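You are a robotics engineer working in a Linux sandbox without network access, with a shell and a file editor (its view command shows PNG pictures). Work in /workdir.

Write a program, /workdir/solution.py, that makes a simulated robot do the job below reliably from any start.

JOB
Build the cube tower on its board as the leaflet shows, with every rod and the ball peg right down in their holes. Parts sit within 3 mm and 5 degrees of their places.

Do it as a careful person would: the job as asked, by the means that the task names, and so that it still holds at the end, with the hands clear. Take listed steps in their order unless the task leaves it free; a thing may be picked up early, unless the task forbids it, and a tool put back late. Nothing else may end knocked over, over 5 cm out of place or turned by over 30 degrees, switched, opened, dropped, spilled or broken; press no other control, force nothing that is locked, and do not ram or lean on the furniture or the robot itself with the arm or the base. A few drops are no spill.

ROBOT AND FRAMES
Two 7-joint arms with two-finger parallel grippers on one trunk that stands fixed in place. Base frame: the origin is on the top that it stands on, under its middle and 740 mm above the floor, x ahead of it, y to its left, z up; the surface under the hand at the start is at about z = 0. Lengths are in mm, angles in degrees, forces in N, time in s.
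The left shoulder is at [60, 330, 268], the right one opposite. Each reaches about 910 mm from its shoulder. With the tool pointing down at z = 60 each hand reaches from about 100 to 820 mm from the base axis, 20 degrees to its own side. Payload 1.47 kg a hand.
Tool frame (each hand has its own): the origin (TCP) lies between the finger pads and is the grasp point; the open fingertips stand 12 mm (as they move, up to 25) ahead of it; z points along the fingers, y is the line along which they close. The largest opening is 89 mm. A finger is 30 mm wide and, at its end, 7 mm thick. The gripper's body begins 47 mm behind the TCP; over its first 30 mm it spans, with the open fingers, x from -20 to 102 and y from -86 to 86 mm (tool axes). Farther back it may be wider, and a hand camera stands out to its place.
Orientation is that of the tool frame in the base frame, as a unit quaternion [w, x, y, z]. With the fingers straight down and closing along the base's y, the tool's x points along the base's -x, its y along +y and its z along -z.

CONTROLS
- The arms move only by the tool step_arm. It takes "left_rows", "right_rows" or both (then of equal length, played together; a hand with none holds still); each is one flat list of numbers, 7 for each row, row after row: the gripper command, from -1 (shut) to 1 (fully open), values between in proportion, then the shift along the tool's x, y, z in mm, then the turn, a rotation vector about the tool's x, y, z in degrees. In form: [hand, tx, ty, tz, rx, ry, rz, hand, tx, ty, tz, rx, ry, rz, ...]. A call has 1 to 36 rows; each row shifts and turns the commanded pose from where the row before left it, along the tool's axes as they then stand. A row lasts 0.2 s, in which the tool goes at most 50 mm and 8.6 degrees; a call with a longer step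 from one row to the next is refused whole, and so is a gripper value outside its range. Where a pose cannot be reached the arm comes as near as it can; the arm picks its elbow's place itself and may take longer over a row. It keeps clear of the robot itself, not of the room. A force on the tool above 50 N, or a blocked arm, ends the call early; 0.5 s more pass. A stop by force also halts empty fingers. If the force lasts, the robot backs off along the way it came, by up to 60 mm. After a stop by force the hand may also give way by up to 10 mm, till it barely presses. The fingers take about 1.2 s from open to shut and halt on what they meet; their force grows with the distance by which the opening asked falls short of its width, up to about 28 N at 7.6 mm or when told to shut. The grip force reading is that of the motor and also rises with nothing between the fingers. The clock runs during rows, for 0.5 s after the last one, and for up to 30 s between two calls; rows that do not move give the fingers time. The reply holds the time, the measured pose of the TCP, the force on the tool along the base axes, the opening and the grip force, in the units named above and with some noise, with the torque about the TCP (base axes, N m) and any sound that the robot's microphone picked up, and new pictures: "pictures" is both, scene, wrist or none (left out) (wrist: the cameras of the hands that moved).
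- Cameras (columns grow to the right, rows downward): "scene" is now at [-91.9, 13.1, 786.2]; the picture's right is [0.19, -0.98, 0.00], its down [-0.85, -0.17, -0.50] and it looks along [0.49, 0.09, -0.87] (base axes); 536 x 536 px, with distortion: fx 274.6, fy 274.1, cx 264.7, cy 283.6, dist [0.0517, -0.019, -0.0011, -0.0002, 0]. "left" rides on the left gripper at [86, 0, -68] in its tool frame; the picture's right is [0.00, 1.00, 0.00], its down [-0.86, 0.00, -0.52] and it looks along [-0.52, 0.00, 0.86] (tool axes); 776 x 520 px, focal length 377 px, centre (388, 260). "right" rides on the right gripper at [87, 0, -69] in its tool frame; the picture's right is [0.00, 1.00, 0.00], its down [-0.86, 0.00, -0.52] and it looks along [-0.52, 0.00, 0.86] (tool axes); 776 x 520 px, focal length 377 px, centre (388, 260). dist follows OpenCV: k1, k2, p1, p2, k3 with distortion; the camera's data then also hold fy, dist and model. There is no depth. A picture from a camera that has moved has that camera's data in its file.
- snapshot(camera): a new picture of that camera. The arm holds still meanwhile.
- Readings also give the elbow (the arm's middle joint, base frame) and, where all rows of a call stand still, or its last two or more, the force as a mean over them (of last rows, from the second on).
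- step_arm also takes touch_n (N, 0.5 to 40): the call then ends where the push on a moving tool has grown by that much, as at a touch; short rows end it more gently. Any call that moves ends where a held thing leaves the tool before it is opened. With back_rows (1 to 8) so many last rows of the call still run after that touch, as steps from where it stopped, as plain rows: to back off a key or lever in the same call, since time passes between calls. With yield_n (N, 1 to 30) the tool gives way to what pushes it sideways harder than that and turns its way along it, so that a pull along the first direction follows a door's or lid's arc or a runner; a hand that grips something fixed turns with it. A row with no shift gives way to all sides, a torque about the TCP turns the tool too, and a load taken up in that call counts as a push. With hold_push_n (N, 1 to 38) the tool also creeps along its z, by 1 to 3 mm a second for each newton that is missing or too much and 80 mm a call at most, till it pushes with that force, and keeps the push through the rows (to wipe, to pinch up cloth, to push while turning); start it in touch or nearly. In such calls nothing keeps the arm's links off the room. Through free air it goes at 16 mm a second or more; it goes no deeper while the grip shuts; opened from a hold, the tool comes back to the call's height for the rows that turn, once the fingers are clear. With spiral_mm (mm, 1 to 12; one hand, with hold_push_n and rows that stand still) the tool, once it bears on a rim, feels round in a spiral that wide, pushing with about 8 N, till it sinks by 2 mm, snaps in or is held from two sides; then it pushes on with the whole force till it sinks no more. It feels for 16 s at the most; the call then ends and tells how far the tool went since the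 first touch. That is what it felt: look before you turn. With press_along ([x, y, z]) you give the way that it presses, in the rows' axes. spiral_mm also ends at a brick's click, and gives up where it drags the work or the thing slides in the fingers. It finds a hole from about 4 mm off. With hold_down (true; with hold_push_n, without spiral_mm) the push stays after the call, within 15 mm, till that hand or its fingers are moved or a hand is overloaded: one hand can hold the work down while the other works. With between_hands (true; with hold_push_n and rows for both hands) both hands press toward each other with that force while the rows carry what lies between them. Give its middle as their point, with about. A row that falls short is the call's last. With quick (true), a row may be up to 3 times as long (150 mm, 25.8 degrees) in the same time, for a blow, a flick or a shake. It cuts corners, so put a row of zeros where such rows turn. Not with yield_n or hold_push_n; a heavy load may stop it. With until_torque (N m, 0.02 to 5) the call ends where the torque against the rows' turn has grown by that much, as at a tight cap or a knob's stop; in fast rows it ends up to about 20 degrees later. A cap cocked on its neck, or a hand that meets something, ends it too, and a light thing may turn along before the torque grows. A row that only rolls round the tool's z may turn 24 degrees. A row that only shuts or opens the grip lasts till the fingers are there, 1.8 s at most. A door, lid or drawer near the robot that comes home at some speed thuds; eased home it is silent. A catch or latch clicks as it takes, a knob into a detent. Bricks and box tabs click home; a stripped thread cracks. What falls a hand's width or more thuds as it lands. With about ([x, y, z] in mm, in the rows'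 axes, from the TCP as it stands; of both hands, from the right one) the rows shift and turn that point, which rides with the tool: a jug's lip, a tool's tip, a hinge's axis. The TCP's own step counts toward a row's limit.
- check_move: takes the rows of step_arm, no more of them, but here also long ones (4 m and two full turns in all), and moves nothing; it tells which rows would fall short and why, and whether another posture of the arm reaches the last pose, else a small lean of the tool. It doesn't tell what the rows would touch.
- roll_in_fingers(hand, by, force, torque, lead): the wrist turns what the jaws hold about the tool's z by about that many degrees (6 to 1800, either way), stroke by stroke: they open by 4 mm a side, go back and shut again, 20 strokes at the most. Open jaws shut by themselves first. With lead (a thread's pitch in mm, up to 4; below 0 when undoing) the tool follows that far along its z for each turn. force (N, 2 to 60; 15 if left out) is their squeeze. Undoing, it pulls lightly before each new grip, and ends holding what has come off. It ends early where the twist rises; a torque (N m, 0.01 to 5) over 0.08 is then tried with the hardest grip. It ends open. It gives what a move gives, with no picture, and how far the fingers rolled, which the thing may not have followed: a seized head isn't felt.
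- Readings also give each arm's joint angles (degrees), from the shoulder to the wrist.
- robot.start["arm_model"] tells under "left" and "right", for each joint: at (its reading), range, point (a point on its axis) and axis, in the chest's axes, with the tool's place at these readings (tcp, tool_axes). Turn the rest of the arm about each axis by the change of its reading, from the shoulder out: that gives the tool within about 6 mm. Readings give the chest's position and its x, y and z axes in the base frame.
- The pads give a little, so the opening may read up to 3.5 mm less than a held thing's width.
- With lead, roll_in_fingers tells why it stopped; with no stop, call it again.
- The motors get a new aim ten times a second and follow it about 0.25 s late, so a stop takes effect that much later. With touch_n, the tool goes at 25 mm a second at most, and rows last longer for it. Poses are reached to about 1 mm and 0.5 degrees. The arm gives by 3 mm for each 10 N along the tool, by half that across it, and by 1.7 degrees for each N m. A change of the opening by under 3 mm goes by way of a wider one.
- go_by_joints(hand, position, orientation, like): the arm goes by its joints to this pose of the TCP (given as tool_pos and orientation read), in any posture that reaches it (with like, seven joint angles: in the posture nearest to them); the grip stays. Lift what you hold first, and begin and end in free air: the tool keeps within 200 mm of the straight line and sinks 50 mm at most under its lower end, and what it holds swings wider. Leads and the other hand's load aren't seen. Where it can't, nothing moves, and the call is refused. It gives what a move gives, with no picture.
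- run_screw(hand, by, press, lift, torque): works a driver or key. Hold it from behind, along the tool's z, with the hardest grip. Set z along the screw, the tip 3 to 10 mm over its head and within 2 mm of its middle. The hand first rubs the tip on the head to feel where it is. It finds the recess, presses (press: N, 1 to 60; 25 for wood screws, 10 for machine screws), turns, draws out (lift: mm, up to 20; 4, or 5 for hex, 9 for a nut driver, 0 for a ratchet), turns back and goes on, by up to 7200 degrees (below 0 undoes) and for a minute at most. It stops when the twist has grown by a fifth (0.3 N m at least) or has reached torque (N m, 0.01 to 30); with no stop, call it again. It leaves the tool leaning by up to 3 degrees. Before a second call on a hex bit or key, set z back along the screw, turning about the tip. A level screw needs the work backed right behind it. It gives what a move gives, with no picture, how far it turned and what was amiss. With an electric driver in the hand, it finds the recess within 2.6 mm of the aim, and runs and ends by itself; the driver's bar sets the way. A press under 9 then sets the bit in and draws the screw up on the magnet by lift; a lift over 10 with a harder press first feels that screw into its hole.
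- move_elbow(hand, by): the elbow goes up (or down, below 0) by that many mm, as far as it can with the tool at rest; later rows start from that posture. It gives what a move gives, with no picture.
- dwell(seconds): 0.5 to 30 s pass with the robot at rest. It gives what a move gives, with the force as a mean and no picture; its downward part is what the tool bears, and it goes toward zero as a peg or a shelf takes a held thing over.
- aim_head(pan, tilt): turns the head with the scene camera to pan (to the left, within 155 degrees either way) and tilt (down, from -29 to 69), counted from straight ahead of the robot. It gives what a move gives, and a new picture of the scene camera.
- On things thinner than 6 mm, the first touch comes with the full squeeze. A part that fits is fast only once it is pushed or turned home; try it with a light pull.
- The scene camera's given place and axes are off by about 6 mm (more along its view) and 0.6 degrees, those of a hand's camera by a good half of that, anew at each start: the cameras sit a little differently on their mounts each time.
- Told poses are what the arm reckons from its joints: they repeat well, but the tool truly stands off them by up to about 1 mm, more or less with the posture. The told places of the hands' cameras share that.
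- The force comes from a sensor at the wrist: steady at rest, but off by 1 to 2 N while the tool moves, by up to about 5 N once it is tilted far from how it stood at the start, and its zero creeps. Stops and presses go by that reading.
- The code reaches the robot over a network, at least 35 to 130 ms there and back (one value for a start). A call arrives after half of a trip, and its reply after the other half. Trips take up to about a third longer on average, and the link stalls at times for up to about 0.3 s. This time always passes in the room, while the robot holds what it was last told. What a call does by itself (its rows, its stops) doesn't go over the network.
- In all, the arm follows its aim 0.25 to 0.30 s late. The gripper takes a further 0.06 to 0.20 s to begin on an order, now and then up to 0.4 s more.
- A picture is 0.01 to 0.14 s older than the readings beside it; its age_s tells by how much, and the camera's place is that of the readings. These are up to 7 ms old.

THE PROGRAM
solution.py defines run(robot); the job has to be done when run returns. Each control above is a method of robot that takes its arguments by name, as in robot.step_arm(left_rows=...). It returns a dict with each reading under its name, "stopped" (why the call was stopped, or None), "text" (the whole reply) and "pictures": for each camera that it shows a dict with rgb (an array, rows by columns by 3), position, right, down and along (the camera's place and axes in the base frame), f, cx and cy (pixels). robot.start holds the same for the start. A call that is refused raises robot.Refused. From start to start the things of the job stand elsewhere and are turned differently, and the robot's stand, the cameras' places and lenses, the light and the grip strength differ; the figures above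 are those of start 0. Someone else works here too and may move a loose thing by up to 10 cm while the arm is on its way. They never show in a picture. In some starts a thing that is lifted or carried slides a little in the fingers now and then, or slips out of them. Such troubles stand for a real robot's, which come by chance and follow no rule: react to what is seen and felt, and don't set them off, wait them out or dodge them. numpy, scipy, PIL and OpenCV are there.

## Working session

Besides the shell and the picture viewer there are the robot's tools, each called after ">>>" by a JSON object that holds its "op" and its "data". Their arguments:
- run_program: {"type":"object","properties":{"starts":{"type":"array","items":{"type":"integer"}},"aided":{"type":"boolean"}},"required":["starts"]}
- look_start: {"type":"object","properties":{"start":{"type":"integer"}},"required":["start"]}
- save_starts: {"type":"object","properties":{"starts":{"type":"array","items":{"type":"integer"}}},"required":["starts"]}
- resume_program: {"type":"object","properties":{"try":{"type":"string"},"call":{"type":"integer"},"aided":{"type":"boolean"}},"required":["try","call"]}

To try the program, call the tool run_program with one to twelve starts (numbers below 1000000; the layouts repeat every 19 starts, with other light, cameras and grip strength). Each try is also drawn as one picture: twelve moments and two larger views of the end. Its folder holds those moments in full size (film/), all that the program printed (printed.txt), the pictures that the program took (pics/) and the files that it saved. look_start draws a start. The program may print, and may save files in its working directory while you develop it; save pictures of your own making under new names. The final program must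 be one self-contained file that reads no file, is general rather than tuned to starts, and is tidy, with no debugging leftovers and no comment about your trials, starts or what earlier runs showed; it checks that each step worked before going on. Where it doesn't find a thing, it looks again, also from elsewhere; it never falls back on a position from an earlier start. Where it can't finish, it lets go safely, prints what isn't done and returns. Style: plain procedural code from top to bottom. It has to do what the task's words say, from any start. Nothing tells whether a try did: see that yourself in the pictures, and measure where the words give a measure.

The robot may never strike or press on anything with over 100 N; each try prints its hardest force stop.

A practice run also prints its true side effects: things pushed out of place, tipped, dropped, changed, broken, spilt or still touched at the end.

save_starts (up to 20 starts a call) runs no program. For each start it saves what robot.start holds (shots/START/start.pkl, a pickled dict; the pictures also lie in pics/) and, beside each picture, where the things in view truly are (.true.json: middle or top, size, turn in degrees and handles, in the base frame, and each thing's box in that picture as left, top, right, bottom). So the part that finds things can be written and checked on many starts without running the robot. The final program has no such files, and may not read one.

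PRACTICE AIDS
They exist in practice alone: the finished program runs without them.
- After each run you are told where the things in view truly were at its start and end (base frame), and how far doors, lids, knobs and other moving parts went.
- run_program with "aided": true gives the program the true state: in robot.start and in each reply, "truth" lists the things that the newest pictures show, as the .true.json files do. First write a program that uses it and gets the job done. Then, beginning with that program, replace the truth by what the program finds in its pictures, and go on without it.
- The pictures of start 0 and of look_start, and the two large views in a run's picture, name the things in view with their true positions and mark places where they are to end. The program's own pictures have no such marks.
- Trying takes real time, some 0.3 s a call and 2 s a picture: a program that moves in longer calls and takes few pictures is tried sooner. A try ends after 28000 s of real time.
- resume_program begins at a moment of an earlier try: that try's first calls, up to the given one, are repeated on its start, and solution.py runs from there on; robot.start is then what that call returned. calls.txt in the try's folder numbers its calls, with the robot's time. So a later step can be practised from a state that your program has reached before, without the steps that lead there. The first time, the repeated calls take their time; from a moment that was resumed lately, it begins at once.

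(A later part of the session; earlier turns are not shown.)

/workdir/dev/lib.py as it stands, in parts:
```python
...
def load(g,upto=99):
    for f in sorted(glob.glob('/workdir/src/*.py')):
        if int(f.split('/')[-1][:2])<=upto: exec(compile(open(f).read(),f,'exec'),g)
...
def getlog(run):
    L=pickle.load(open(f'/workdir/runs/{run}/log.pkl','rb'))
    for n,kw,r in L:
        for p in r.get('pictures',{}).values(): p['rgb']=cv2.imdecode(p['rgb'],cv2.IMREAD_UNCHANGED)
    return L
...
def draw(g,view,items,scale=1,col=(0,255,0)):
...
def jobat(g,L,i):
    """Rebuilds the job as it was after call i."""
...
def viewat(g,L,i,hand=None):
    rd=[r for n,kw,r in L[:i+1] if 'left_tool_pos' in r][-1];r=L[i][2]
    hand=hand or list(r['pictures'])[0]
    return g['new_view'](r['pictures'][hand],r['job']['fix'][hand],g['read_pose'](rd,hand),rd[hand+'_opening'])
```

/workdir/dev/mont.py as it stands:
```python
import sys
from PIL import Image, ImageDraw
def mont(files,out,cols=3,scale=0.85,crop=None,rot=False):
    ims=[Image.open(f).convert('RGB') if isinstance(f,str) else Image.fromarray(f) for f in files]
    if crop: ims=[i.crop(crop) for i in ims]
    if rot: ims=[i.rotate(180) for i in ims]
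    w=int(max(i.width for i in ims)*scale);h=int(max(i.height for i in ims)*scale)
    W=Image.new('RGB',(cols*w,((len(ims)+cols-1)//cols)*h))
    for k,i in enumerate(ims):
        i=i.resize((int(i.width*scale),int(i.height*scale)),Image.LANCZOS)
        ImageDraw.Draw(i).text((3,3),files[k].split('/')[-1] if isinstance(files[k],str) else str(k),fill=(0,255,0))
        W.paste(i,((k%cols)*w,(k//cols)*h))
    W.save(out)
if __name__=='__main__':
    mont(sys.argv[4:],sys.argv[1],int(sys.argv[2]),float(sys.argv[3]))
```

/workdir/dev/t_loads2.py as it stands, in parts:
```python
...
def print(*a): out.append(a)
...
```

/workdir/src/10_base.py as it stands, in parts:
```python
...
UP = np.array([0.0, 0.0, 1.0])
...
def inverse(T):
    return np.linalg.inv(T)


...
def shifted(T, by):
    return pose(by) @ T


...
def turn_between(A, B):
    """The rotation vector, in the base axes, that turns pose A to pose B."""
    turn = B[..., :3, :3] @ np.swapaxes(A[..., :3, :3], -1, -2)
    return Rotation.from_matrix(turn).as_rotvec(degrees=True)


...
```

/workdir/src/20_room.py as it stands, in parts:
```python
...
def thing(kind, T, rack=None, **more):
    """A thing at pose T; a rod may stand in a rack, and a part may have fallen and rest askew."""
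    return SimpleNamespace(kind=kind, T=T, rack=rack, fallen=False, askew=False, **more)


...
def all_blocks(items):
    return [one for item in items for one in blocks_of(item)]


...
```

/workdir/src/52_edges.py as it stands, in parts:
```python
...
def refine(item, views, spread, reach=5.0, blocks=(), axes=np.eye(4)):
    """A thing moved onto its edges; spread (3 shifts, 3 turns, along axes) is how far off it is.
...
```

```bash
cd /workdir; cat src/80_build.py
```

```text
# ---------------------------------------------------------------- taking up and setting down

def check_load(job, hand, view):
    """Measures how the held part sits in the fingers, as it may have slid or turned there.

    A part that is no longer held near its middle, or is not made out, has to be gripped anew.
    """
    load = job.arm[hand].load
    kind, held = load.kind, view.tool @ load.T
    blocks = all_blocks([job.board] + job.built)
    spread = {"rod": [0.3, 0.3, 4, 0.5, 0.5, 0.01], "peg": [0.3, 0.3, 4, 6, 6, 6]}.get(kind)

    def fits_from(poses):
        return [refine(thing(kind, T), [view], spread or [2, 0.3, 3, 0.7, 3, 0.5], 4, blocks,
                       np.eye(4) if spread else view.tool) for T in poses]

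    fits = fits_from(shifted(held, UP * by) for by in (0, -5, -10, 5, 10))
    if kind == "peg":
        fits += fits_from(held @ pose(turn=by * axis) for by in (15, 35) for axis in ring(8))
    elif kind in CUBES and max(fit.support for fit in fits) < 0.75:
        along = np.arange(6, CUBES[kind][-1] + 20, 6)
        fits += fits_from(shifted(held @ pose((x, 0, 0)), UP * by)
                          for x in np.r_[along, -along] for by in (0, -6))
    fit = max(fits, key=lambda fit: fit.fitting * fit.support * (1 - 0.004 * apart(fit.T, held)))
    moved = inverse(held) @ fit.T  # dbg
    print("   load", moved[:3, 3].round(1), turn_between(np.eye(4), moved).round(1), round(fit.support, 2), len(fits))  # dbg
    if kind not in CUBES:  # only the height counts, and the peg's lean where its shaft shows well
        lean = turn_onto(held[:3, 2], fit.T[:3, 2])
        lean *= kind == "peg" and fit.fitting > 37 and np.linalg.norm(lean) > 2.5
        fit.T = placed(pose(turn=lean) @ held, (*held[:2, 3], fit.T[2, 3]))
    if fit.support > 0.5:
        load.T = inverse(view.tool) @ fit.T
    if kind != "rod" and (fit.support <= 0.5 or distance(fit.T, held) > 12):
        load.direct = False


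def take(job, plan):
    """Takes a part up, after a close look at it and at what lies round it."""
    hand, item, arm = plan.hand, plan.item, job.arm[plan.hand]
    turned = inverse(item.T) @ plan.take.place
    planned, way = plan.take.place @ plan.grip.T, plan.take.way
    set_grip(job, hand, plan.take.opening)
    arm.avoided.append(plan.take.posture)
    travel(job, hand, shifted(planned, way * HOVER), plan.take.posture)
    update(job, mask_leaflet(job, hand_view(job, hand)), item.T[:3, 3])
    if not known(job.things, item):
        job.failed.append(item)
        raise Trouble("the %s is no longer where it was" % NAMES[item.kind])
    goal, blocks = item.T @ turned @ plan.grip.T, obstacles(job, hand, item, tight=plan.tight)
    if (distance(goal, planned) > 12 or np.linalg.norm(turn_between(goal, planned)) > 25
            or hand_gaps(approach(goal, way), arm.opening, blocks).min() < -1.2):
        raise Trouble("things round the %s have moved" % NAMES[item.kind])
    glide(job, hand, shifted(goal, way * (HOVER - 5)))
    glide(job, hand, goal, pace=5, touch_n=6)
    if distance(tool_pose(job, hand), goal) > 3:
        give_up(job, item, "the fingers met something on their way to the %s")
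    set_grip(job, hand, 0.0)
    if not -3.5 < opening_now(job, hand) - plan.grip.width < 1.5:
        set_grip(job, hand, plan.take.opening)
        give_up(job, item, "the fingers did not close on the %s")
    held = inverse(plan.grip.T)
    slack = apply(inverse(tool_pose(job, hand)), item.T[:3, 3]) - held[:3, 3]
    arm.load = thing(item.kind, shifted(held, slack * (1, 0, 1)), width=plan.grip.width,
                     direct=plan.grip.direct, taken=goal)
    forget(job, item)
    glide(job, hand, shifted(goal, way * 16), pace=6)
    glide(job, hand, shifted(goal, way * HOVER), pace=15)
    arm.avoided.pop()
    check_load(job, hand, hand_view(job, hand))


def give_up(job, item, reason):
    """Ends a grasp that went wrong; the part has to be looked for anew."""
    job.failed.append(item)
    lose(job, item)
    raise Trouble(reason % NAMES[item.kind])


def let_go(job, hand, opening):
    arm = job.arm[hand]
    arm.load = None
    set_grip(job, hand, opening)
    glide(job, hand, shifted(arm.aim, upward(arm.aim) * 50), pace=12)


def on_table(load, tool):
    """The tool, turned as given, with its load just touching the table at the origin."""
    part = tool @ load.T
    lowest = min(T[2, 3] - np.abs(T[2, :3]) @ half - rounding
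                 for T, half, rounding, _ in blocks_of(thing(load.kind, part)))
    return shifted(tool, -np.array([part[0, 3], part[1, 3], lowest]))


def ways_to_set_down(load):
    """Tool poses that set a part down: a link so far righted that it tips upright; or as it lay."""
    ways = []
    for side in (1, -1) if load.kind in ("red", "brown") else ():
        axis = side * (load.taken @ load.T)[:3, 2]
        for left in range(0, 39, 2):
            turn = unit(np.cross(axis, UP)) * (angle_between(axis, UP) - left)
            tool = on_table(load, pose(turn=turn) @ load.taken)
            balls = hand_balls(load.width + 6)
            if tilt(tool) < 55 and (apply(tool, balls[:, :3])[:, 2] - balls[:, 3]).min() > 0:
                ways.append(tool)
                break
    return ways + [on_table(load, load.taken)]


def set_down(job, hand):
    """Sets the held part down on a free spot of the table, and lets go."""
    arm, load = job.arm[hand], job.arm[hand].load
    blocks = obstacles(job, hand)
    del blocks[1]  # the table
    x, y = job.board.T[:2, 3]
    spots = plane_grid(x + np.arange(-140, 141, 20), y + SIDE[hand] * np.arange(140, 421, 20), 0)
    spots = spots.reshape(-1, 3)
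    free = np.minimum(gaps(spots[:, None], 0, blocks).min(1), 110)
    spots = spots[np.argsort(0.05 * np.linalg.norm(spots - (x, y, 0), axis=1) - free)[:40:4]]
    for tool in ways_to_set_down(load):
        goals = np.array([pose(spot, UP * (bearing(job, hand, spot) + by - facing(tool))) @ tool
                          for spot in spots for by in (0, 60, -60, 120, -120)])
        room = np.minimum(hand_gaps(goals, load.width + 16, blocks, load).min(1), 25)
        goals = [shifted(goals[k], UP * 30) for k in np.argsort(-room, kind="stable")
                 if room[k] > 3]
        if goals and go_to_any(job, hand, goals):
            break
    depth = arm.aim[2, 3] - on_table(load, arm.aim)[2, 3] + 5
    glide(job, hand, shifted(arm.aim, -UP * depth), pace=4, touch_n=4)
    job.lost_at = arm.aim[:3, 3]
    let_go(job, hand, load.width + 6)


# ---------------------------------------------------------------- putting in

def seat_of(job, place, kind, view):
    """The pose at which a part fits the tower as this view shows it; None if that is unclear."""
    ends = [-50, 50] if kind in ("red", "brown") else [0]
    wanted, found = apply(place, np.outer(ends, (1, 0, 0))), []
    carriers = [job.board] + [item for item in job.built if item.kind in CUBES]
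    holes = [(item, index, hole) for item in carriers for index, hole in enumerate(holes_of(item))]
    for point in wanted:
        carrier, index, _ = min(holes, key=lambda hole: np.linalg.norm(hole[2] - point))
        for reach in (3, 8):
            spread = [reach / 2, reach / 2, 0.7, 0.4, 0.4, reach / 4]
            fit = refine(carrier, [view], spread, reach, screens(job, carrier))
            print("   seat", (holes_of(fit)[index] - point)[:2].round(1), round(fit.support, 2), round(fit.share, 2))  # dbg
            if fit.support > 0.5 or fit.share < 0.2:
                break
        else:
            return None
        fit = fit if fit.support > 0.5 else carrier
        found.append(holes_of(fit)[index])
    turn = heading(found[-1] - found[0]) - heading(wanted[-1] - wanted[0]) if len(ends) > 1 else 0
    seat = shifted(place @ pose(turn=UP * turn), (np.mean(found, 0) - place[:3, 3]) * (1, 1, 0))
    if carrier is job.board or distance(seat, place) > 2.5:
        move_tower(job, carrier.T, fit.T)
    return seat


def twist_in(job, hand):
    """Presses on the held part, and twists a rod to and fro, so that it slides off a chamfer."""
    arm = job.arm[hand]
    pressed = shifted(arm.aim, -UP * 2.5) @ arm.load.T
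    widest = 0 if arm.load.kind != "rod" else 10 if tilt(arm.aim) < 40 else 5
    for twist in (widest, widest / 2, 0):
        poses = [pressed @ pose(turn=UP * twist * share) @ inverse(arm.load.T)
                 for share in (0, 0.5, 1, 0.5, 0, -0.5, -1, -0.5, 0)]
        room = hand_gaps(np.array(poses), arm.load.width, obstacles(job, hand))
        if (room >= np.minimum(room[0] - 0.5, 0)).all():
            move_through(job, hand, poses)
            return


def lower(job, hand, place):
    """Lowers the held part as far as it goes; gives how high over place it has come to rest."""
    goal = place @ inverse(job.arm[hand].load.T)
    glide(job, hand, shifted(goal, UP * 18))
    height = np.inf
    for attempt in range(5):
        if attempt:
            twist_in(job, hand)
        glide(job, hand, shifted(goal, -UP * 7), pace=2.5, touch_n=5)
        before, height = height, (tool_pose(job, hand) - goal)[2, 3]
        print("      %.1f" % height)  # dbg
        if height < 1.5 or height > before - 0.2:
            break
    return height


def sits_right(job, hand, place):
    """Whether the part that is still held is seen to be at this place."""
    load = job.arm[hand].load
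    check_load(job, hand, hand_view(job, hand))
    part = tool_pose(job, hand) @ load.T
    print("   sits", (part - place)[:3, 3].round(1), round(angle_between(part[:3, 2], place[:3, 2]), 1))  # dbg
    lean = angle_between(part[:3, 2], place[:3, 2])
    return load.direct and distance(part, place) < 6 and lean < 10


def put_in(job, hand, slot, put):
    """Puts the held part into its slot and lets go; gives the pose at which it is left."""
    arm, kind = job.arm[hand], slot.kind
    turned, planned = inverse(slot.T) @ put.place, arm.load.T
    arm.avoided.append(put.posture)
    travel(job, hand, shifted(put.place @ inverse(arm.load.T), UP * 28), put.posture)
    for aside in np.vstack([0 * UP, 2.2 * ring(4)[[0, 2, 1, 3]], 0 * UP, 4 * ring(2)]):
        view = hand_view(job, hand)
        check_load(job, hand, view)
        if not arm.load.direct or apart(arm.load.T, planned) > 7:
            raise Trouble("the %s has slid in the fingers" % NAMES[kind])
        place = seat_of(job, slot.T @ turned, kind, view)
        if place is None:
            locate_tower(job, hand)
            raise Trouble("the tower is not where it was")
        height = lower(job, hand, place @ pose(aside))
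        if -6 <= height < 3 and sits_right(job, hand, place):
            job.lost_at = place[:3, 3]
            let_go(job, hand, put.opening)
            return place
        glide(job, hand, shifted(arm.aim, UP * (28 - height)), pace=6)
    set_down(job, hand)
    raise Trouble("the %s does not go into its place" % NAMES[kind])


def confirm(job, hand, slot, place):
    """Looks at the part that was just put in, and counts it as built if it sits right."""
    item = thing(slot.kind, place)
    spread = [1.5, 1.5, 2, 1.5, 1.5, 1.5] if slot.kind in CUBES else [0.5, 0.5, 2, 1, 1, 0.01]
    fit = refine(item, [hand_view(job, hand)], spread, 3, screens(job, item))
    print("   built", (fit.T[:3, 3] - slot.T[:3, 3]).round(1), turn_between(place, fit.T).round(1), round(fit.support, 2), round(fit.share, 2))  # dbg
    if fit.support < 0.45 or (fit.T - place)[2, 3] > 2.8:
        raise Trouble("the %s does not seem to sit in its place" % NAMES[slot.kind])
    job.built.append(fit if slot.kind in CUBES else item)


def cube_is_square(job, hand, within):
    """Whether the cube under the peg is seen to stand square to the board."""
    cube, peg = job.built[-2:]
    view = hand_view(job, hand)
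    fits = [refine(thing("cube", cube.T @ pose(turn=UP * yaw)), [view], [1, 1, 1, 0.5, 0.5, 8], 4,
                   blocks_of(peg)) for yaw in range(-40, 41, 10)]
    fit = max(fits, key=lambda fit: fit.support)
    turn = (heading(fit.T[:3, 0]) - heading(job.board.T[:3, 0]) + 45) % 90 - 45
    print("   cube", round(turn, 1), round(fit.support, 2))  # dbg
    return fit.support > 0.6 and abs(turn) < within


def square_cube(job, hand):
    """The cube is free to turn on its rod; if the peg has turned it, the fingers set it square."""
    if cube_is_square(job, hand, 2.5):
        return
    cube, grip = job.built[-2], new_grip("cube", 0, -4)
    places = [placed(job.board.T, cube.T[:3, 3]) @ pose(turn=UP * yaw) for yaw in (0, 90, 180, 270)]
    station = best_station(job, hand, places, grip, obstacles(job, hand, cube), plays=[26])
    if station is not None:
        goal = station.place @ grip.T
        set_grip(job, hand, station.opening)
        travel(job, hand, shifted(goal, UP * HOVER), station.posture)
        if not glide(job, hand, goal, pace=5, touch_n=5):
            set_grip(job, hand, grip.width - 2)
        let_go(job, hand, station.opening)
    if not cube_is_square(job, hand, 5):
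        raise Trouble("the cube may stand turned on its rod")


# ---------------------------------------------------------------- the job

def found_in_place(job, slot):
    """Counts a part as built that the search has found sitting right in this slot."""
    for item in loose(job, slot.kind):
        turn = min(np.linalg.norm(turn_between(T, slot.T)) for T in alike(item.kind, item.T))
        upright = angle_between(item.T[:3, 2], UP) < 4
        if distance(item.T, slot.T) < 2.8 and (turn < 4 if item.kind in CUBES else upright):
            forget(job, item)
            job.built.append(item)
            return True
    return False


def back_off(job):
    """After a trouble: lets the fingers settle, and lifts the hand if it is close to anything."""
    hand = job.busy
    arm = job.arm[hand]
    glide(job, hand, arm.aim)
    blocks = obstacles(job, hand)
    if hand_gaps(arm.aim[None], arm.opening, blocks, arm.load).min() < 15:
        way = way_out(arm.aim, arm.opening, blocks, arm.load)
        way = upward(arm.aim) if way is None else way
        glide(job, hand, shifted(arm.aim, HOVER * way), pace=10)


def fetch(job, slot):
    """Gets a part for this slot into a hand."""
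    plan = choose_part(job, slot)
    if plan is not None and plan.hand != job.busy:
        take_turn(job, plan.hand)
        plan = choose_part(job, slot, [plan.hand])
    if plan is None:
        for item in loose(job, slot.kind):
            job.failed.append(item)
            lose(job, item)
        raise Trouble("no %s can be gripped" % NAMES[slot.kind])
    print(slot.kind, plan.hand, round(tilt(plan.grip.T)), plan.item.T[:3, 3].round(1), job.reading["t"], round(plan.cost))  # dbg
    take(job, plan)


def fill(job, slot):
    """Fills one slot of the tower, trying again after each trouble. False if it stays empty."""
    for attempt in range(20):
        try:
            if attempt:
                back_off(job)
            if job.arm[job.busy].load is None:
                if missing(job) > job.given_up or not loose(job, slot.kind):
                    search(job)
                if not loose(job, slot.kind):
                    return False
                if found_in_place(job, slot):
                    return True
                fetch(job, slot)
            hand, load = job.busy, job.arm[job.busy].load
            grip = SimpleNamespace(T=inverse(load.T), width=load.width, direct=load.direct)
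            put = put_station(job, hand, slot, grip, obstacles(job, hand))
            if put is None:
                set_down(job, hand)
                raise Trouble("the %s has to be gripped another way" % NAMES[slot.kind])
            confirm(job, hand, slot, put_in(job, hand, slot, put))
            return True
        except Trouble as trouble:
            print("Trying again:", trouble)
    return False


def withdraw(job):
    """Sets down what is still held, and takes the hand away from the tower."""
    for _ in range(3):
        try:
            back_off(job)
            if job.arm[job.busy].load is not None:
                set_down(job, job.busy)
            park(job, job.busy)
            return
        except Trouble as trouble:
            print("Trying again:", trouble)


def new_job(robot):
    return SimpleNamespace(
        robot=robot, reading=robot.start, arm={hand: new_arm(robot.start, hand) for hand in HANDS},
        busy=None,  # the hand that works; the other is parked
        board=None, wall=None, slots=[], built=[],
        things=[],  # all that stands loose on the table
        unseen=[],  # blocks in the places that have not been looked at yet
        failed=[],  # the parts, as they were thought to lie, at which a grasp went wrong
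        lost_at=None, given_up=0)


def run(robot):
    job = new_job(robot)
    try:
        learn_table(job)
        job.slots = slots_of(job)
        while job.slots and fill(job, job.slots[0]):
            job.slots.pop(0)
            for arm in job.arm.values():
                arm.avoided = []
        if job.slots:
            raise Trouble("still to put in: " + ", ".join(NAMES[slot.kind] for slot in job.slots))
        square_cube(job, job.busy)
        print("The tower is built.")
    except Trouble as trouble:
        print("Not done:" if job.built else "Nothing is built:", trouble)
    if job.busy is not None:
        withdraw(job)
```

View /workdir/runs/018_start144/film.png

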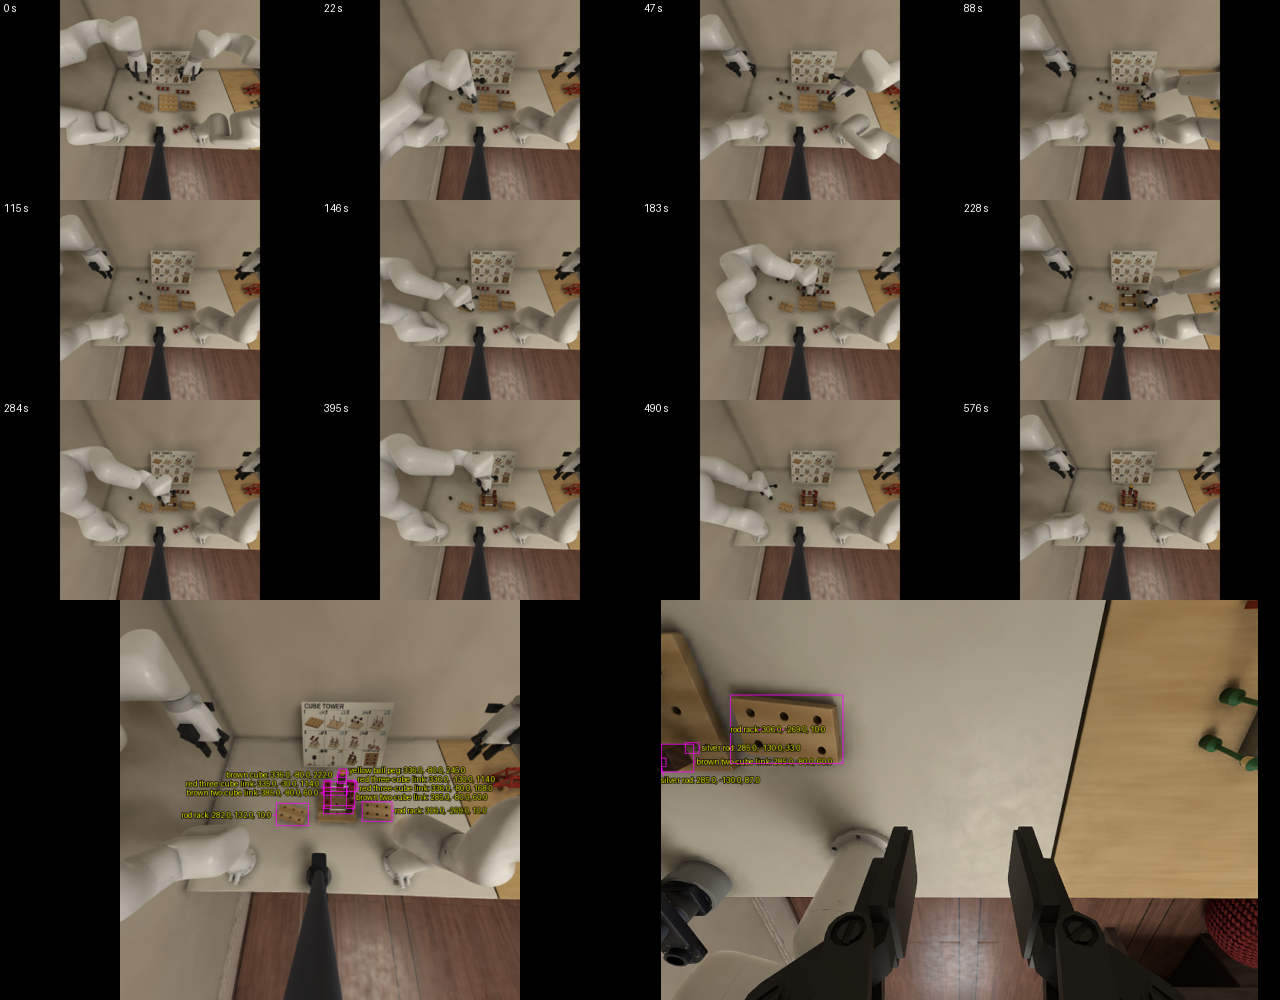

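```bash
cd /workdir; grep -n "" runs/018_start144/calls.txt | awk -F: '$1>325 && $1<350' | cut -c1-170; ls runs/018_start144/pics | tail -40; cat dev/build.py
```

```text
326:326 482.8 s snapshot
327:327 483.9 s step_arm
328:328 487.0 s step_arm
329:329 488.6 s step_arm
330:330 490.1 s step_arm
331:331 491.5 s step_arm
332:332 491.6 s snapshot
333:333 494.7 s go_by_joints
334:334 496.6 s step_arm
335:335 497.8 s step_arm
336:336 499.8 s step_arm
337:337 500.9 s step_arm
338:338 503.0 s step_arm
339:339 504.5 s go_by_joints
340:340 504.6 s snapshot
341:341 507.6 s go_by_joints
342:342 507.7 s snapshot
343:343 512.6 s go_by_joints
344:344 512.7 s snapshot
345:345 516.9 s step_arm
346:346 519.9 s go_by_joints
347:347 520.0 s snapshot
348:348 521.1 s step_arm
349:349 524.2 s step_arm
356_left.json
356_left.png
359_left.json
359_left.png
362_left.json
362_left.png
365_left.json
365_left.png
368_left.json
368_left.png
375_left.json
375_left.png
383_left.json
383_left.png
385_left.json
385_left.png
387_left.json
387_left.png
391_left.json
391_left.png
397_left.json
397_left.png
400_left.json
400_left.png
403_left.json
403_left.png
406_left.json
406_left.png
411_right.json
411_right.png
417_right.json
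417_right.png
419_right.json
419_right.png
422_right.json
422_right.png
425_right.json
425_right.png
426_right.json
426_right.png
import sys
from lib import source
s=source()
if not sys.argv[1:]: s=''.join(l for l in s.splitlines(True) if not l.rstrip().endswith('# dbg'))
for f in sys.argv[1:]: s+='\n'+open('/workdir/dev/'+f).read()
compile(s,'s','exec')
open('/workdir/solution.py','w').write(s.rstrip('\n')+'\n')
```

```bash
cd /workdir/dev; python3 - <<'E'
import cv2, numpy as np
ims=[cv2.imread('/workdir/runs/018_start144/pics/%d_left.png'%k) for k in (362,368,375,383)]
m=np.vstack([np.hstack(ims[:2]),np.hstack(ims[2:])])
cv2.imwrite('/workdir/v/c144.png',m)
E
```

```text
(no output)
```

View /workdir/v/c144.png

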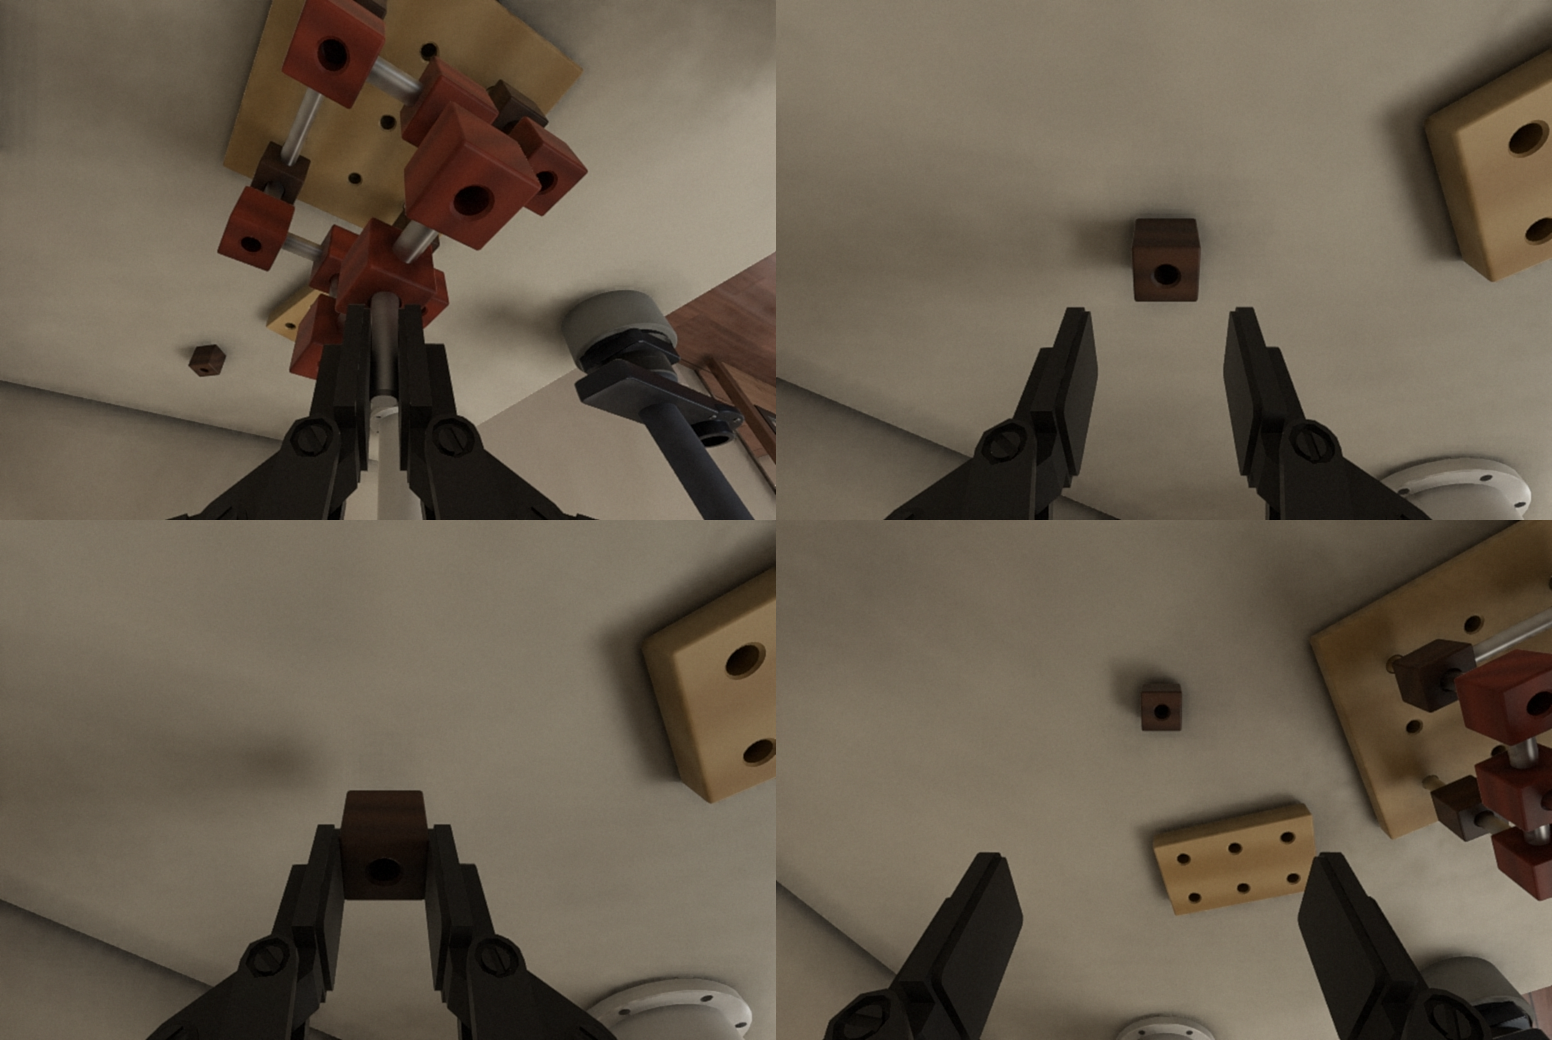

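```bash
cd /workdir/dev; cat lib.py | head -90; cat rec.py; cat show.py
```

```text
import glob,pickle,json,sys,numpy as np,cv2
sys.path.insert(0,'/workdir/dev')
from mont import mont
def source(upto=99):
    return ''.join(open(f).read() for f in sorted(glob.glob('/workdir/src/*.py')) if int(f.split('/')[-1][:2])<=upto)
def load(g,upto=99):
    for f in sorted(glob.glob('/workdir/src/*.py')):
        if int(f.split('/')[-1][:2])<=upto: exec(compile(open(f).read(),f,'exec'),g)
def shot(i): return pickle.load(open(f'/workdir/shots/{i}/start.pkl','rb'))
def truth(i):
    return json.load(open(f'/workdir/shots/{i}/pics/000_scene.true.json'))['things']
def getlog(run):
    L=pickle.load(open(f'/workdir/runs/{run}/log.pkl','rb'))
    for n,kw,r in L:
        for p in r.get('pictures',{}).values(): p['rgb']=cv2.imdecode(p['rgb'],cv2.IMREAD_UNCHANGED)
    return L
def getviews(run): return pickle.load(open(f'/workdir/runs/{run}/views.pkl','rb'))
import os
def surveys(): return sorted([d for d in os.listdir('/workdir/runs') if os.path.exists(f'/workdir/runs/{d}/views.pkl') and d!='005_start1'],key=lambda d:int(d.split('start')[1])%19)
def startno(run): return int(run.split('start')[1])
def draw(g,view,items,scale=1,col=(0,255,0)):
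    im=view.raw['rgb'].copy();im[view.clear<0.5]=im[view.clear<0.5]*0.6+np.array([0,0,80])
    im=cv2.resize(im,None,fx=scale,fy=scale,interpolation=cv2.INTER_CUBIC)
    for it in items:
        if it.kind=='leaflet': continue
        P=g['apply'](it.T,g['outline'](it.kind,g['apply'](g['inverse'](it.T),view.T[:3,3]))[0])
        P=P[~g['hidden'](P,view.T[:3,3],g['blocks_of'](it),-1.6)]
        for p in (g['project'](view,P)+.5)*scale-.5:
            if abs(p).max()<5000: cv2.circle(im,tuple(np.int32(p*4)),3,col,-1,shift=2)
    return im
def alltruth(run):
    i=startno(run)%19;out=[]
    for f in glob.glob(f'/workdir/shots/{i}/pics/*.true.json'):
        for t in json.load(open(f))['things']:
            if not any(t['name']==o['name'] and t['centre']==o['centre'] for o in out): out.append(t)
    return out
KN={'tower board':'board','rod rack':'rack','red three-cube link':'red','brown two-cube link':'brown','brown cube':'cube','yellow ball peg':'peg','silver rod':'rod'}
def jobat(g,L,i):
    """Rebuilds the job as it was after call i."""
    from types import SimpleNamespace as NS
    st=L[i][2]['job'];rd=[r for n,kw,r in L[:i+1] if 'left_tool_pos' in r][-1]
    job=NS(robot=None,reading=rd,things=[g['thing'](k,T.copy()) for k,T in st['things']],built=[g['thing'](k,T.copy()) for k,T in st['built']],unseen=[],failed=[],lost_at=None,given_up=0,busy=st.get('busy'),wall=st['wall'],arm={h:g['new_arm'](L[0][2],h) for h in g['HANDS']})
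    job.board=[t for t in job.things if t.kind=='board'][0]
    for h,a in job.arm.items():
        a.camera_fix=st['fix'][h];a.aim=g['read_pose'](rd,h);a.opening=st['opening'][h] if 'opening' in st else rd[h+'_opening']
        a.load=st['load'][h] and g['thing'](*st['load'][h])
    racks=[t for t in job.things if t.kind=='rack']
    for t in job.things:
        if t.kind=='rod' and racks and abs(t.T[2,2])>.9 and abs(t.T[2,3]-32)<3:
            t.rack=min(racks,key=lambda r:g['distance'](r.T,t.T));t.hole=int(np.linalg.norm(g['apply'](t.rack.T,g['RACK_HOLES'])-t.T[:3,3],axis=1).argmin())
    job.slots=g['slots_of'](job)[len(job.built):]
    return job
def viewat(g,L,i,hand=None):
    rd=[r for n,kw,r in L[:i+1] if 'left_tool_pos' in r][-1];r=L[i][2]
    hand=hand or list(r['pictures'])[0]
    return g['new_view'](r['pictures'][hand],r['job']['fix'][hand],g['read_pose'](rd,hand),rd[hand+'_opening'])

# ======== dev recorder
import pickle as _pickle, time as _time, traceback as _tb, builtins as _bi
_lines=[]
def print(*a):
    _lines.append(' '.join(str(x) for x in a))
    if not _lines[-1].startswith('  ') and not _lines[-1].split()[0] in KIT: _bi.print(*a)
class _Rec:
    def __init__(s,robot):
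        s.job=None;s._r=robot;s.start=robot.start;s.Refused=robot.Refused;s.log=[('start',{},s._slim(robot.start))]
    def _slim(s,r):
        d=dict(r)
        if 'pictures' in d:
            d['pictures']={k:{**p,'rgb':cv2.imencode('.png',p['rgb'])[1]} for k,p in d['pictures'].items()}
        return d
    def _state(s):
        j=s.job
        return dict(things=[(i.kind,i.T.copy()) for i in j.things],built=[(i.kind,i.T.copy()) for i in j.built],wall=getattr(j,'wall',None),
                    fix={h:a.camera_fix for h,a in j.arm.items()},load={h:a.load and (a.load.kind,a.load.T.copy()) for h,a in j.arm.items()},
                    aim={h:a.aim.copy() for h,a in j.arm.items()},opening={h:a.opening for h,a in j.arm.items()},busy=j.busy,line=len(_lines))
    def __getattr__(s,name):
        f=getattr(s._r,name)
        def call(**kw):
            try: r=f(**kw)
            except s.Refused as e:
                s.log.append((name,kw,{'refused':str(e)}));raise
            s.log.append((name,kw,s._slim(r)));s.log[-1][2]['where']=[fr.name for fr in _tb.extract_stack()[:-1]]
            if s.job is not None: s.log[-1][2]['job']=s._state()
            return r
        return call
_run=run
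_learn=learn_table
def learn_table(job):
    job.robot.job=job;_learn(job)
def run(robot):
    rec=_Rec(robot);t=_time.time()
    try: _run(rec)
    finally:
        _pickle.dump(rec.log,open('log.pkl','wb'))
        open('lines.txt','w').write('\n'.join(_lines)+'\n')
        print('real %.0f s, cpu %.0f s, calls %d'%(_time.time()-t,_time.process_time(),len(rec.log)))
from lib import *
load(globals())
L=getlog(sys.argv[1]);a,b=int(sys.argv[2]),int(sys.argv[3])
for i,(n,kw,r) in list(enumerate(L))[a:b]:
    h='left' if 'left_rows' in kw else 'right' if 'right_rows' in kw else kw.get('hand')
    w='/'.join(x for x in r.get('where',[])[6:] if x not in('run','glide','swing'))
    if h and 'refused' not in r:
        print(i,r['t'],w,h,r[h+'_tool_pos'],np.round(r[h+'_joint angles']).astype(int).tolist(),r[h+'_opening'],r[h+'_force'],r['stopped'] or '',[ (k,r[k]) for k in r if 'reach' in k] or '')
    else: print(i,n,w,r.get('refused',''))
```

```bash
cd /workdir/dev; cat > t_144.py <<'E'
from lib import *
load(globals())
L=getlog('018_start144')
for i,(n,kw,r) in enumerate(L):
    if 320<i<335 and n=='snapshot': print(i,r['where'][-4:],r['job']['load'])
i=[i for i,(n,kw,r) in enumerate(L) if 320<i<335 and n=='snapshot' and r['job']['load']['left']][0]
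job=jobat(globals(),L,i);view=viewat(globals(),L,i)
ld=job.arm['left'].load
held=view.tool@ld.T
ims=[draw(globals(),view,[thing('cube',held)],3)]
for by in (0,-5,-10,5,10):
    f=refine(thing('cube',shifted(held,UP*by)),[view],[2,.3,3,.7,3,.5],4,all_blocks([job.board]+job.built),view.tool)
    m=inverse(held)@f.T
    print(by,m[:3,3].round(1),turn_between(np.eye(4),m).round(1),round(f.support,2),f.fitting)
    if by==0: ims.append(draw(globals(),view,[f],3))
ims=[np.clip(im[700:1250,900:1450].astype(float)*2.5,0,255).astype(np.uint8) for im in ims]
cv2.imwrite('/workdir/v/c144.png',np.hstack(ims)[:,:,::-1])
E
python3 t_144.py
```

```text
323 ['run', 'fill', 'confirm', 'hand_view'] {'left': None, 'right': None}
326 ['fill', 'fetch', 'take', 'hand_view'] {'left': None, 'right': None}
332 ['fill', 'fetch', 'take', 'hand_view'] {'left': ('cube', array([[ 1.00000000e+00,  0.00000000e+00,  0.00000000e+00,
        -2.54554278e-01],
       [ 0.00000000e+00, -1.00000000e+00,  1.22464680e-16,
         1.72563323e-31],
       [ 0.00000000e+00, -1.22464680e-16, -1.00000000e+00,
         1.55000000e+01],
       [ 0.00000000e+00,  0.00000000e+00,  0.00000000e+00,
         1.00000000e+00]])), 'right': None}
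0 [-1.  -0.1  0.2] [-0.3  1.1 -0.1] 0.15 5
-5 [-0.2 -0.3 -8. ] [-0.4 -1.5 -0.2] 0.28 11
-10 [-0.5 -0.3 -8.3] [-0.4 -1.6 -0.2] 0.28 11
5 [-0.6  0.   6.6] [-0.  -0.7 -0. ] 0.12 4
10 [ 0.6 -0.   8.3] [-0.   0.7 -0. ] 0.12 4
```

View /workdir/v/c144.png

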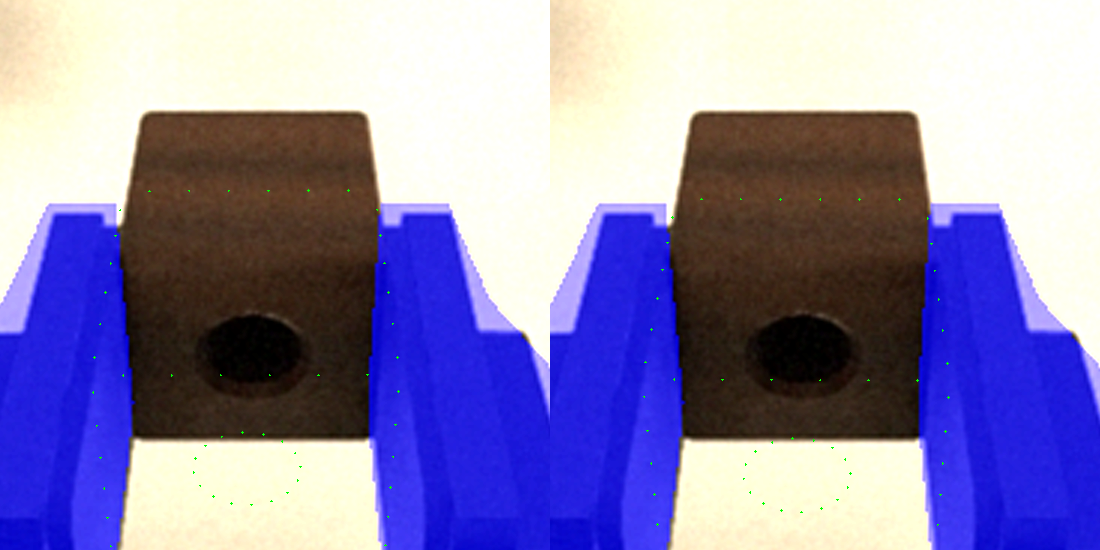

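```bash
cd /workdir/dev; python3 build.py; python3 lint.py; cd ..; wc -l solution.py; grep -n -i -E "dbg|debug|open\(|pickle|truth|start [0-9]|trial|imwrite" solution.py; grep -n "print(" solution.py; grep -n "#" solution.py | grep -v -- "-----"; md5sum solution.py
```

```text
twice x
twice y
shadows blocks_of {'x'}
shadows holes_of {'x'}
shadows balls_of {'x'}
shadows finger_balls {'x'}
shadows hand_balls {'y', 'x'}
shadows read_pose {'y', 'x'}
shadows swing {'y', 'x'}
shadows park {'y', 'x'}
shadows project {'y', 'x'}
unused local match {'score'}
shadows find_leaflet {'y', 'x'}
shadows find_wall {'y'}
shadows turn_to_holes {'x'}
shadows bar_middles {'y', 'x'}
shadows table_area {'y', 'x'}
shadows survey {'y', 'x'}
shadows search {'y', 'x'}
shadows learn_table {'y', 'x'}
shadows pinches {'x'}
shadows slots_of {'y', 'x'}
shadows check_load {'x'}
shadows set_down {'y', 'x'}
2090 lines
2090 solution.py
578:            print("Trying another way:", trouble)
2046:            print("Trying again:", trouble)
2060:            print("Trying again:", trouble)
2086:        print("The tower is built.")
2088:        print("Not done:" if job.built else "Nothing is built:", trouble)
20:CONTRAST = np.array([[0.33, 0.33, 0.33], [1.5, -1.5, 0], [0, 1.5, -1.5]]).T  # light and two hues
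26:CUBES = {"cube": [0.0], "brown": [-50.0, 50.0], "red": [-50.0, 0.0, 50.0]}  # along a part's x
30:LEAFLET_COLUMNS, LEAFLET_ROWS = np.linspace(-202, 202, 5), np.linspace(6, 270, 4)  # its grid
32:# The leaflet's steps: the part, its places (x, y) on the board, the height of its middle (of
33:# the peg: its ball's) above the table, and the direction of a link.
45:HOVER = 58.0  # how high over a grasp the hand stops to look
47:WIDTH = {"red": 28.0, "brown": 10.0, "cube": 28.0, "peg": 24.0, "rod": 10.0}  # where it is gripped
146:SHEET = pose((0, 0, 3), (LEAFLET_SLOPE, 0, 0))  # from the middle of the leaflet's front edge
225:# Spheres that hold an arm at zero angles: link, x, y (outward) and z from the shoulder, radius.
770:        rim = ROD_RADIUS - (CHAMFER if close else CHAMFER / 2)  # from afar, the chamfer blurs
995:LEVEL = [5, 5, 0.7, 0.01, 0.01, 6]  # how far a thing that rests level may be off
1204:ANY_WAY = [4, 4, 4, 6, 6, 6]  # how far a rough guess of a fallen part may be off
1533:TURNS = {"rod": 18, "peg": 18, "cube": 4, "red": 2, "brown": 2}  # in how many ways it looks alike
1534:DETOUR = 200  # the cost of setting a part down to grip it anew
1749:    if kind not in CUBES:  # only the height counts, and the peg's lean where its shaft shows well
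1835:    del blocks[1]  # the table
2066:        busy=None,  # the hand that works; the other is parked
2068:        things=[],  # all that stands loose on the table
2069:        unseen=[],  # blocks in the places that have not been looked at yet
2070:        failed=[],  # the parts, as they were thought to lie, at which a grasp went wrong
1b4692f2ba64be857f17be4fb18aa7b8  solution.py
```

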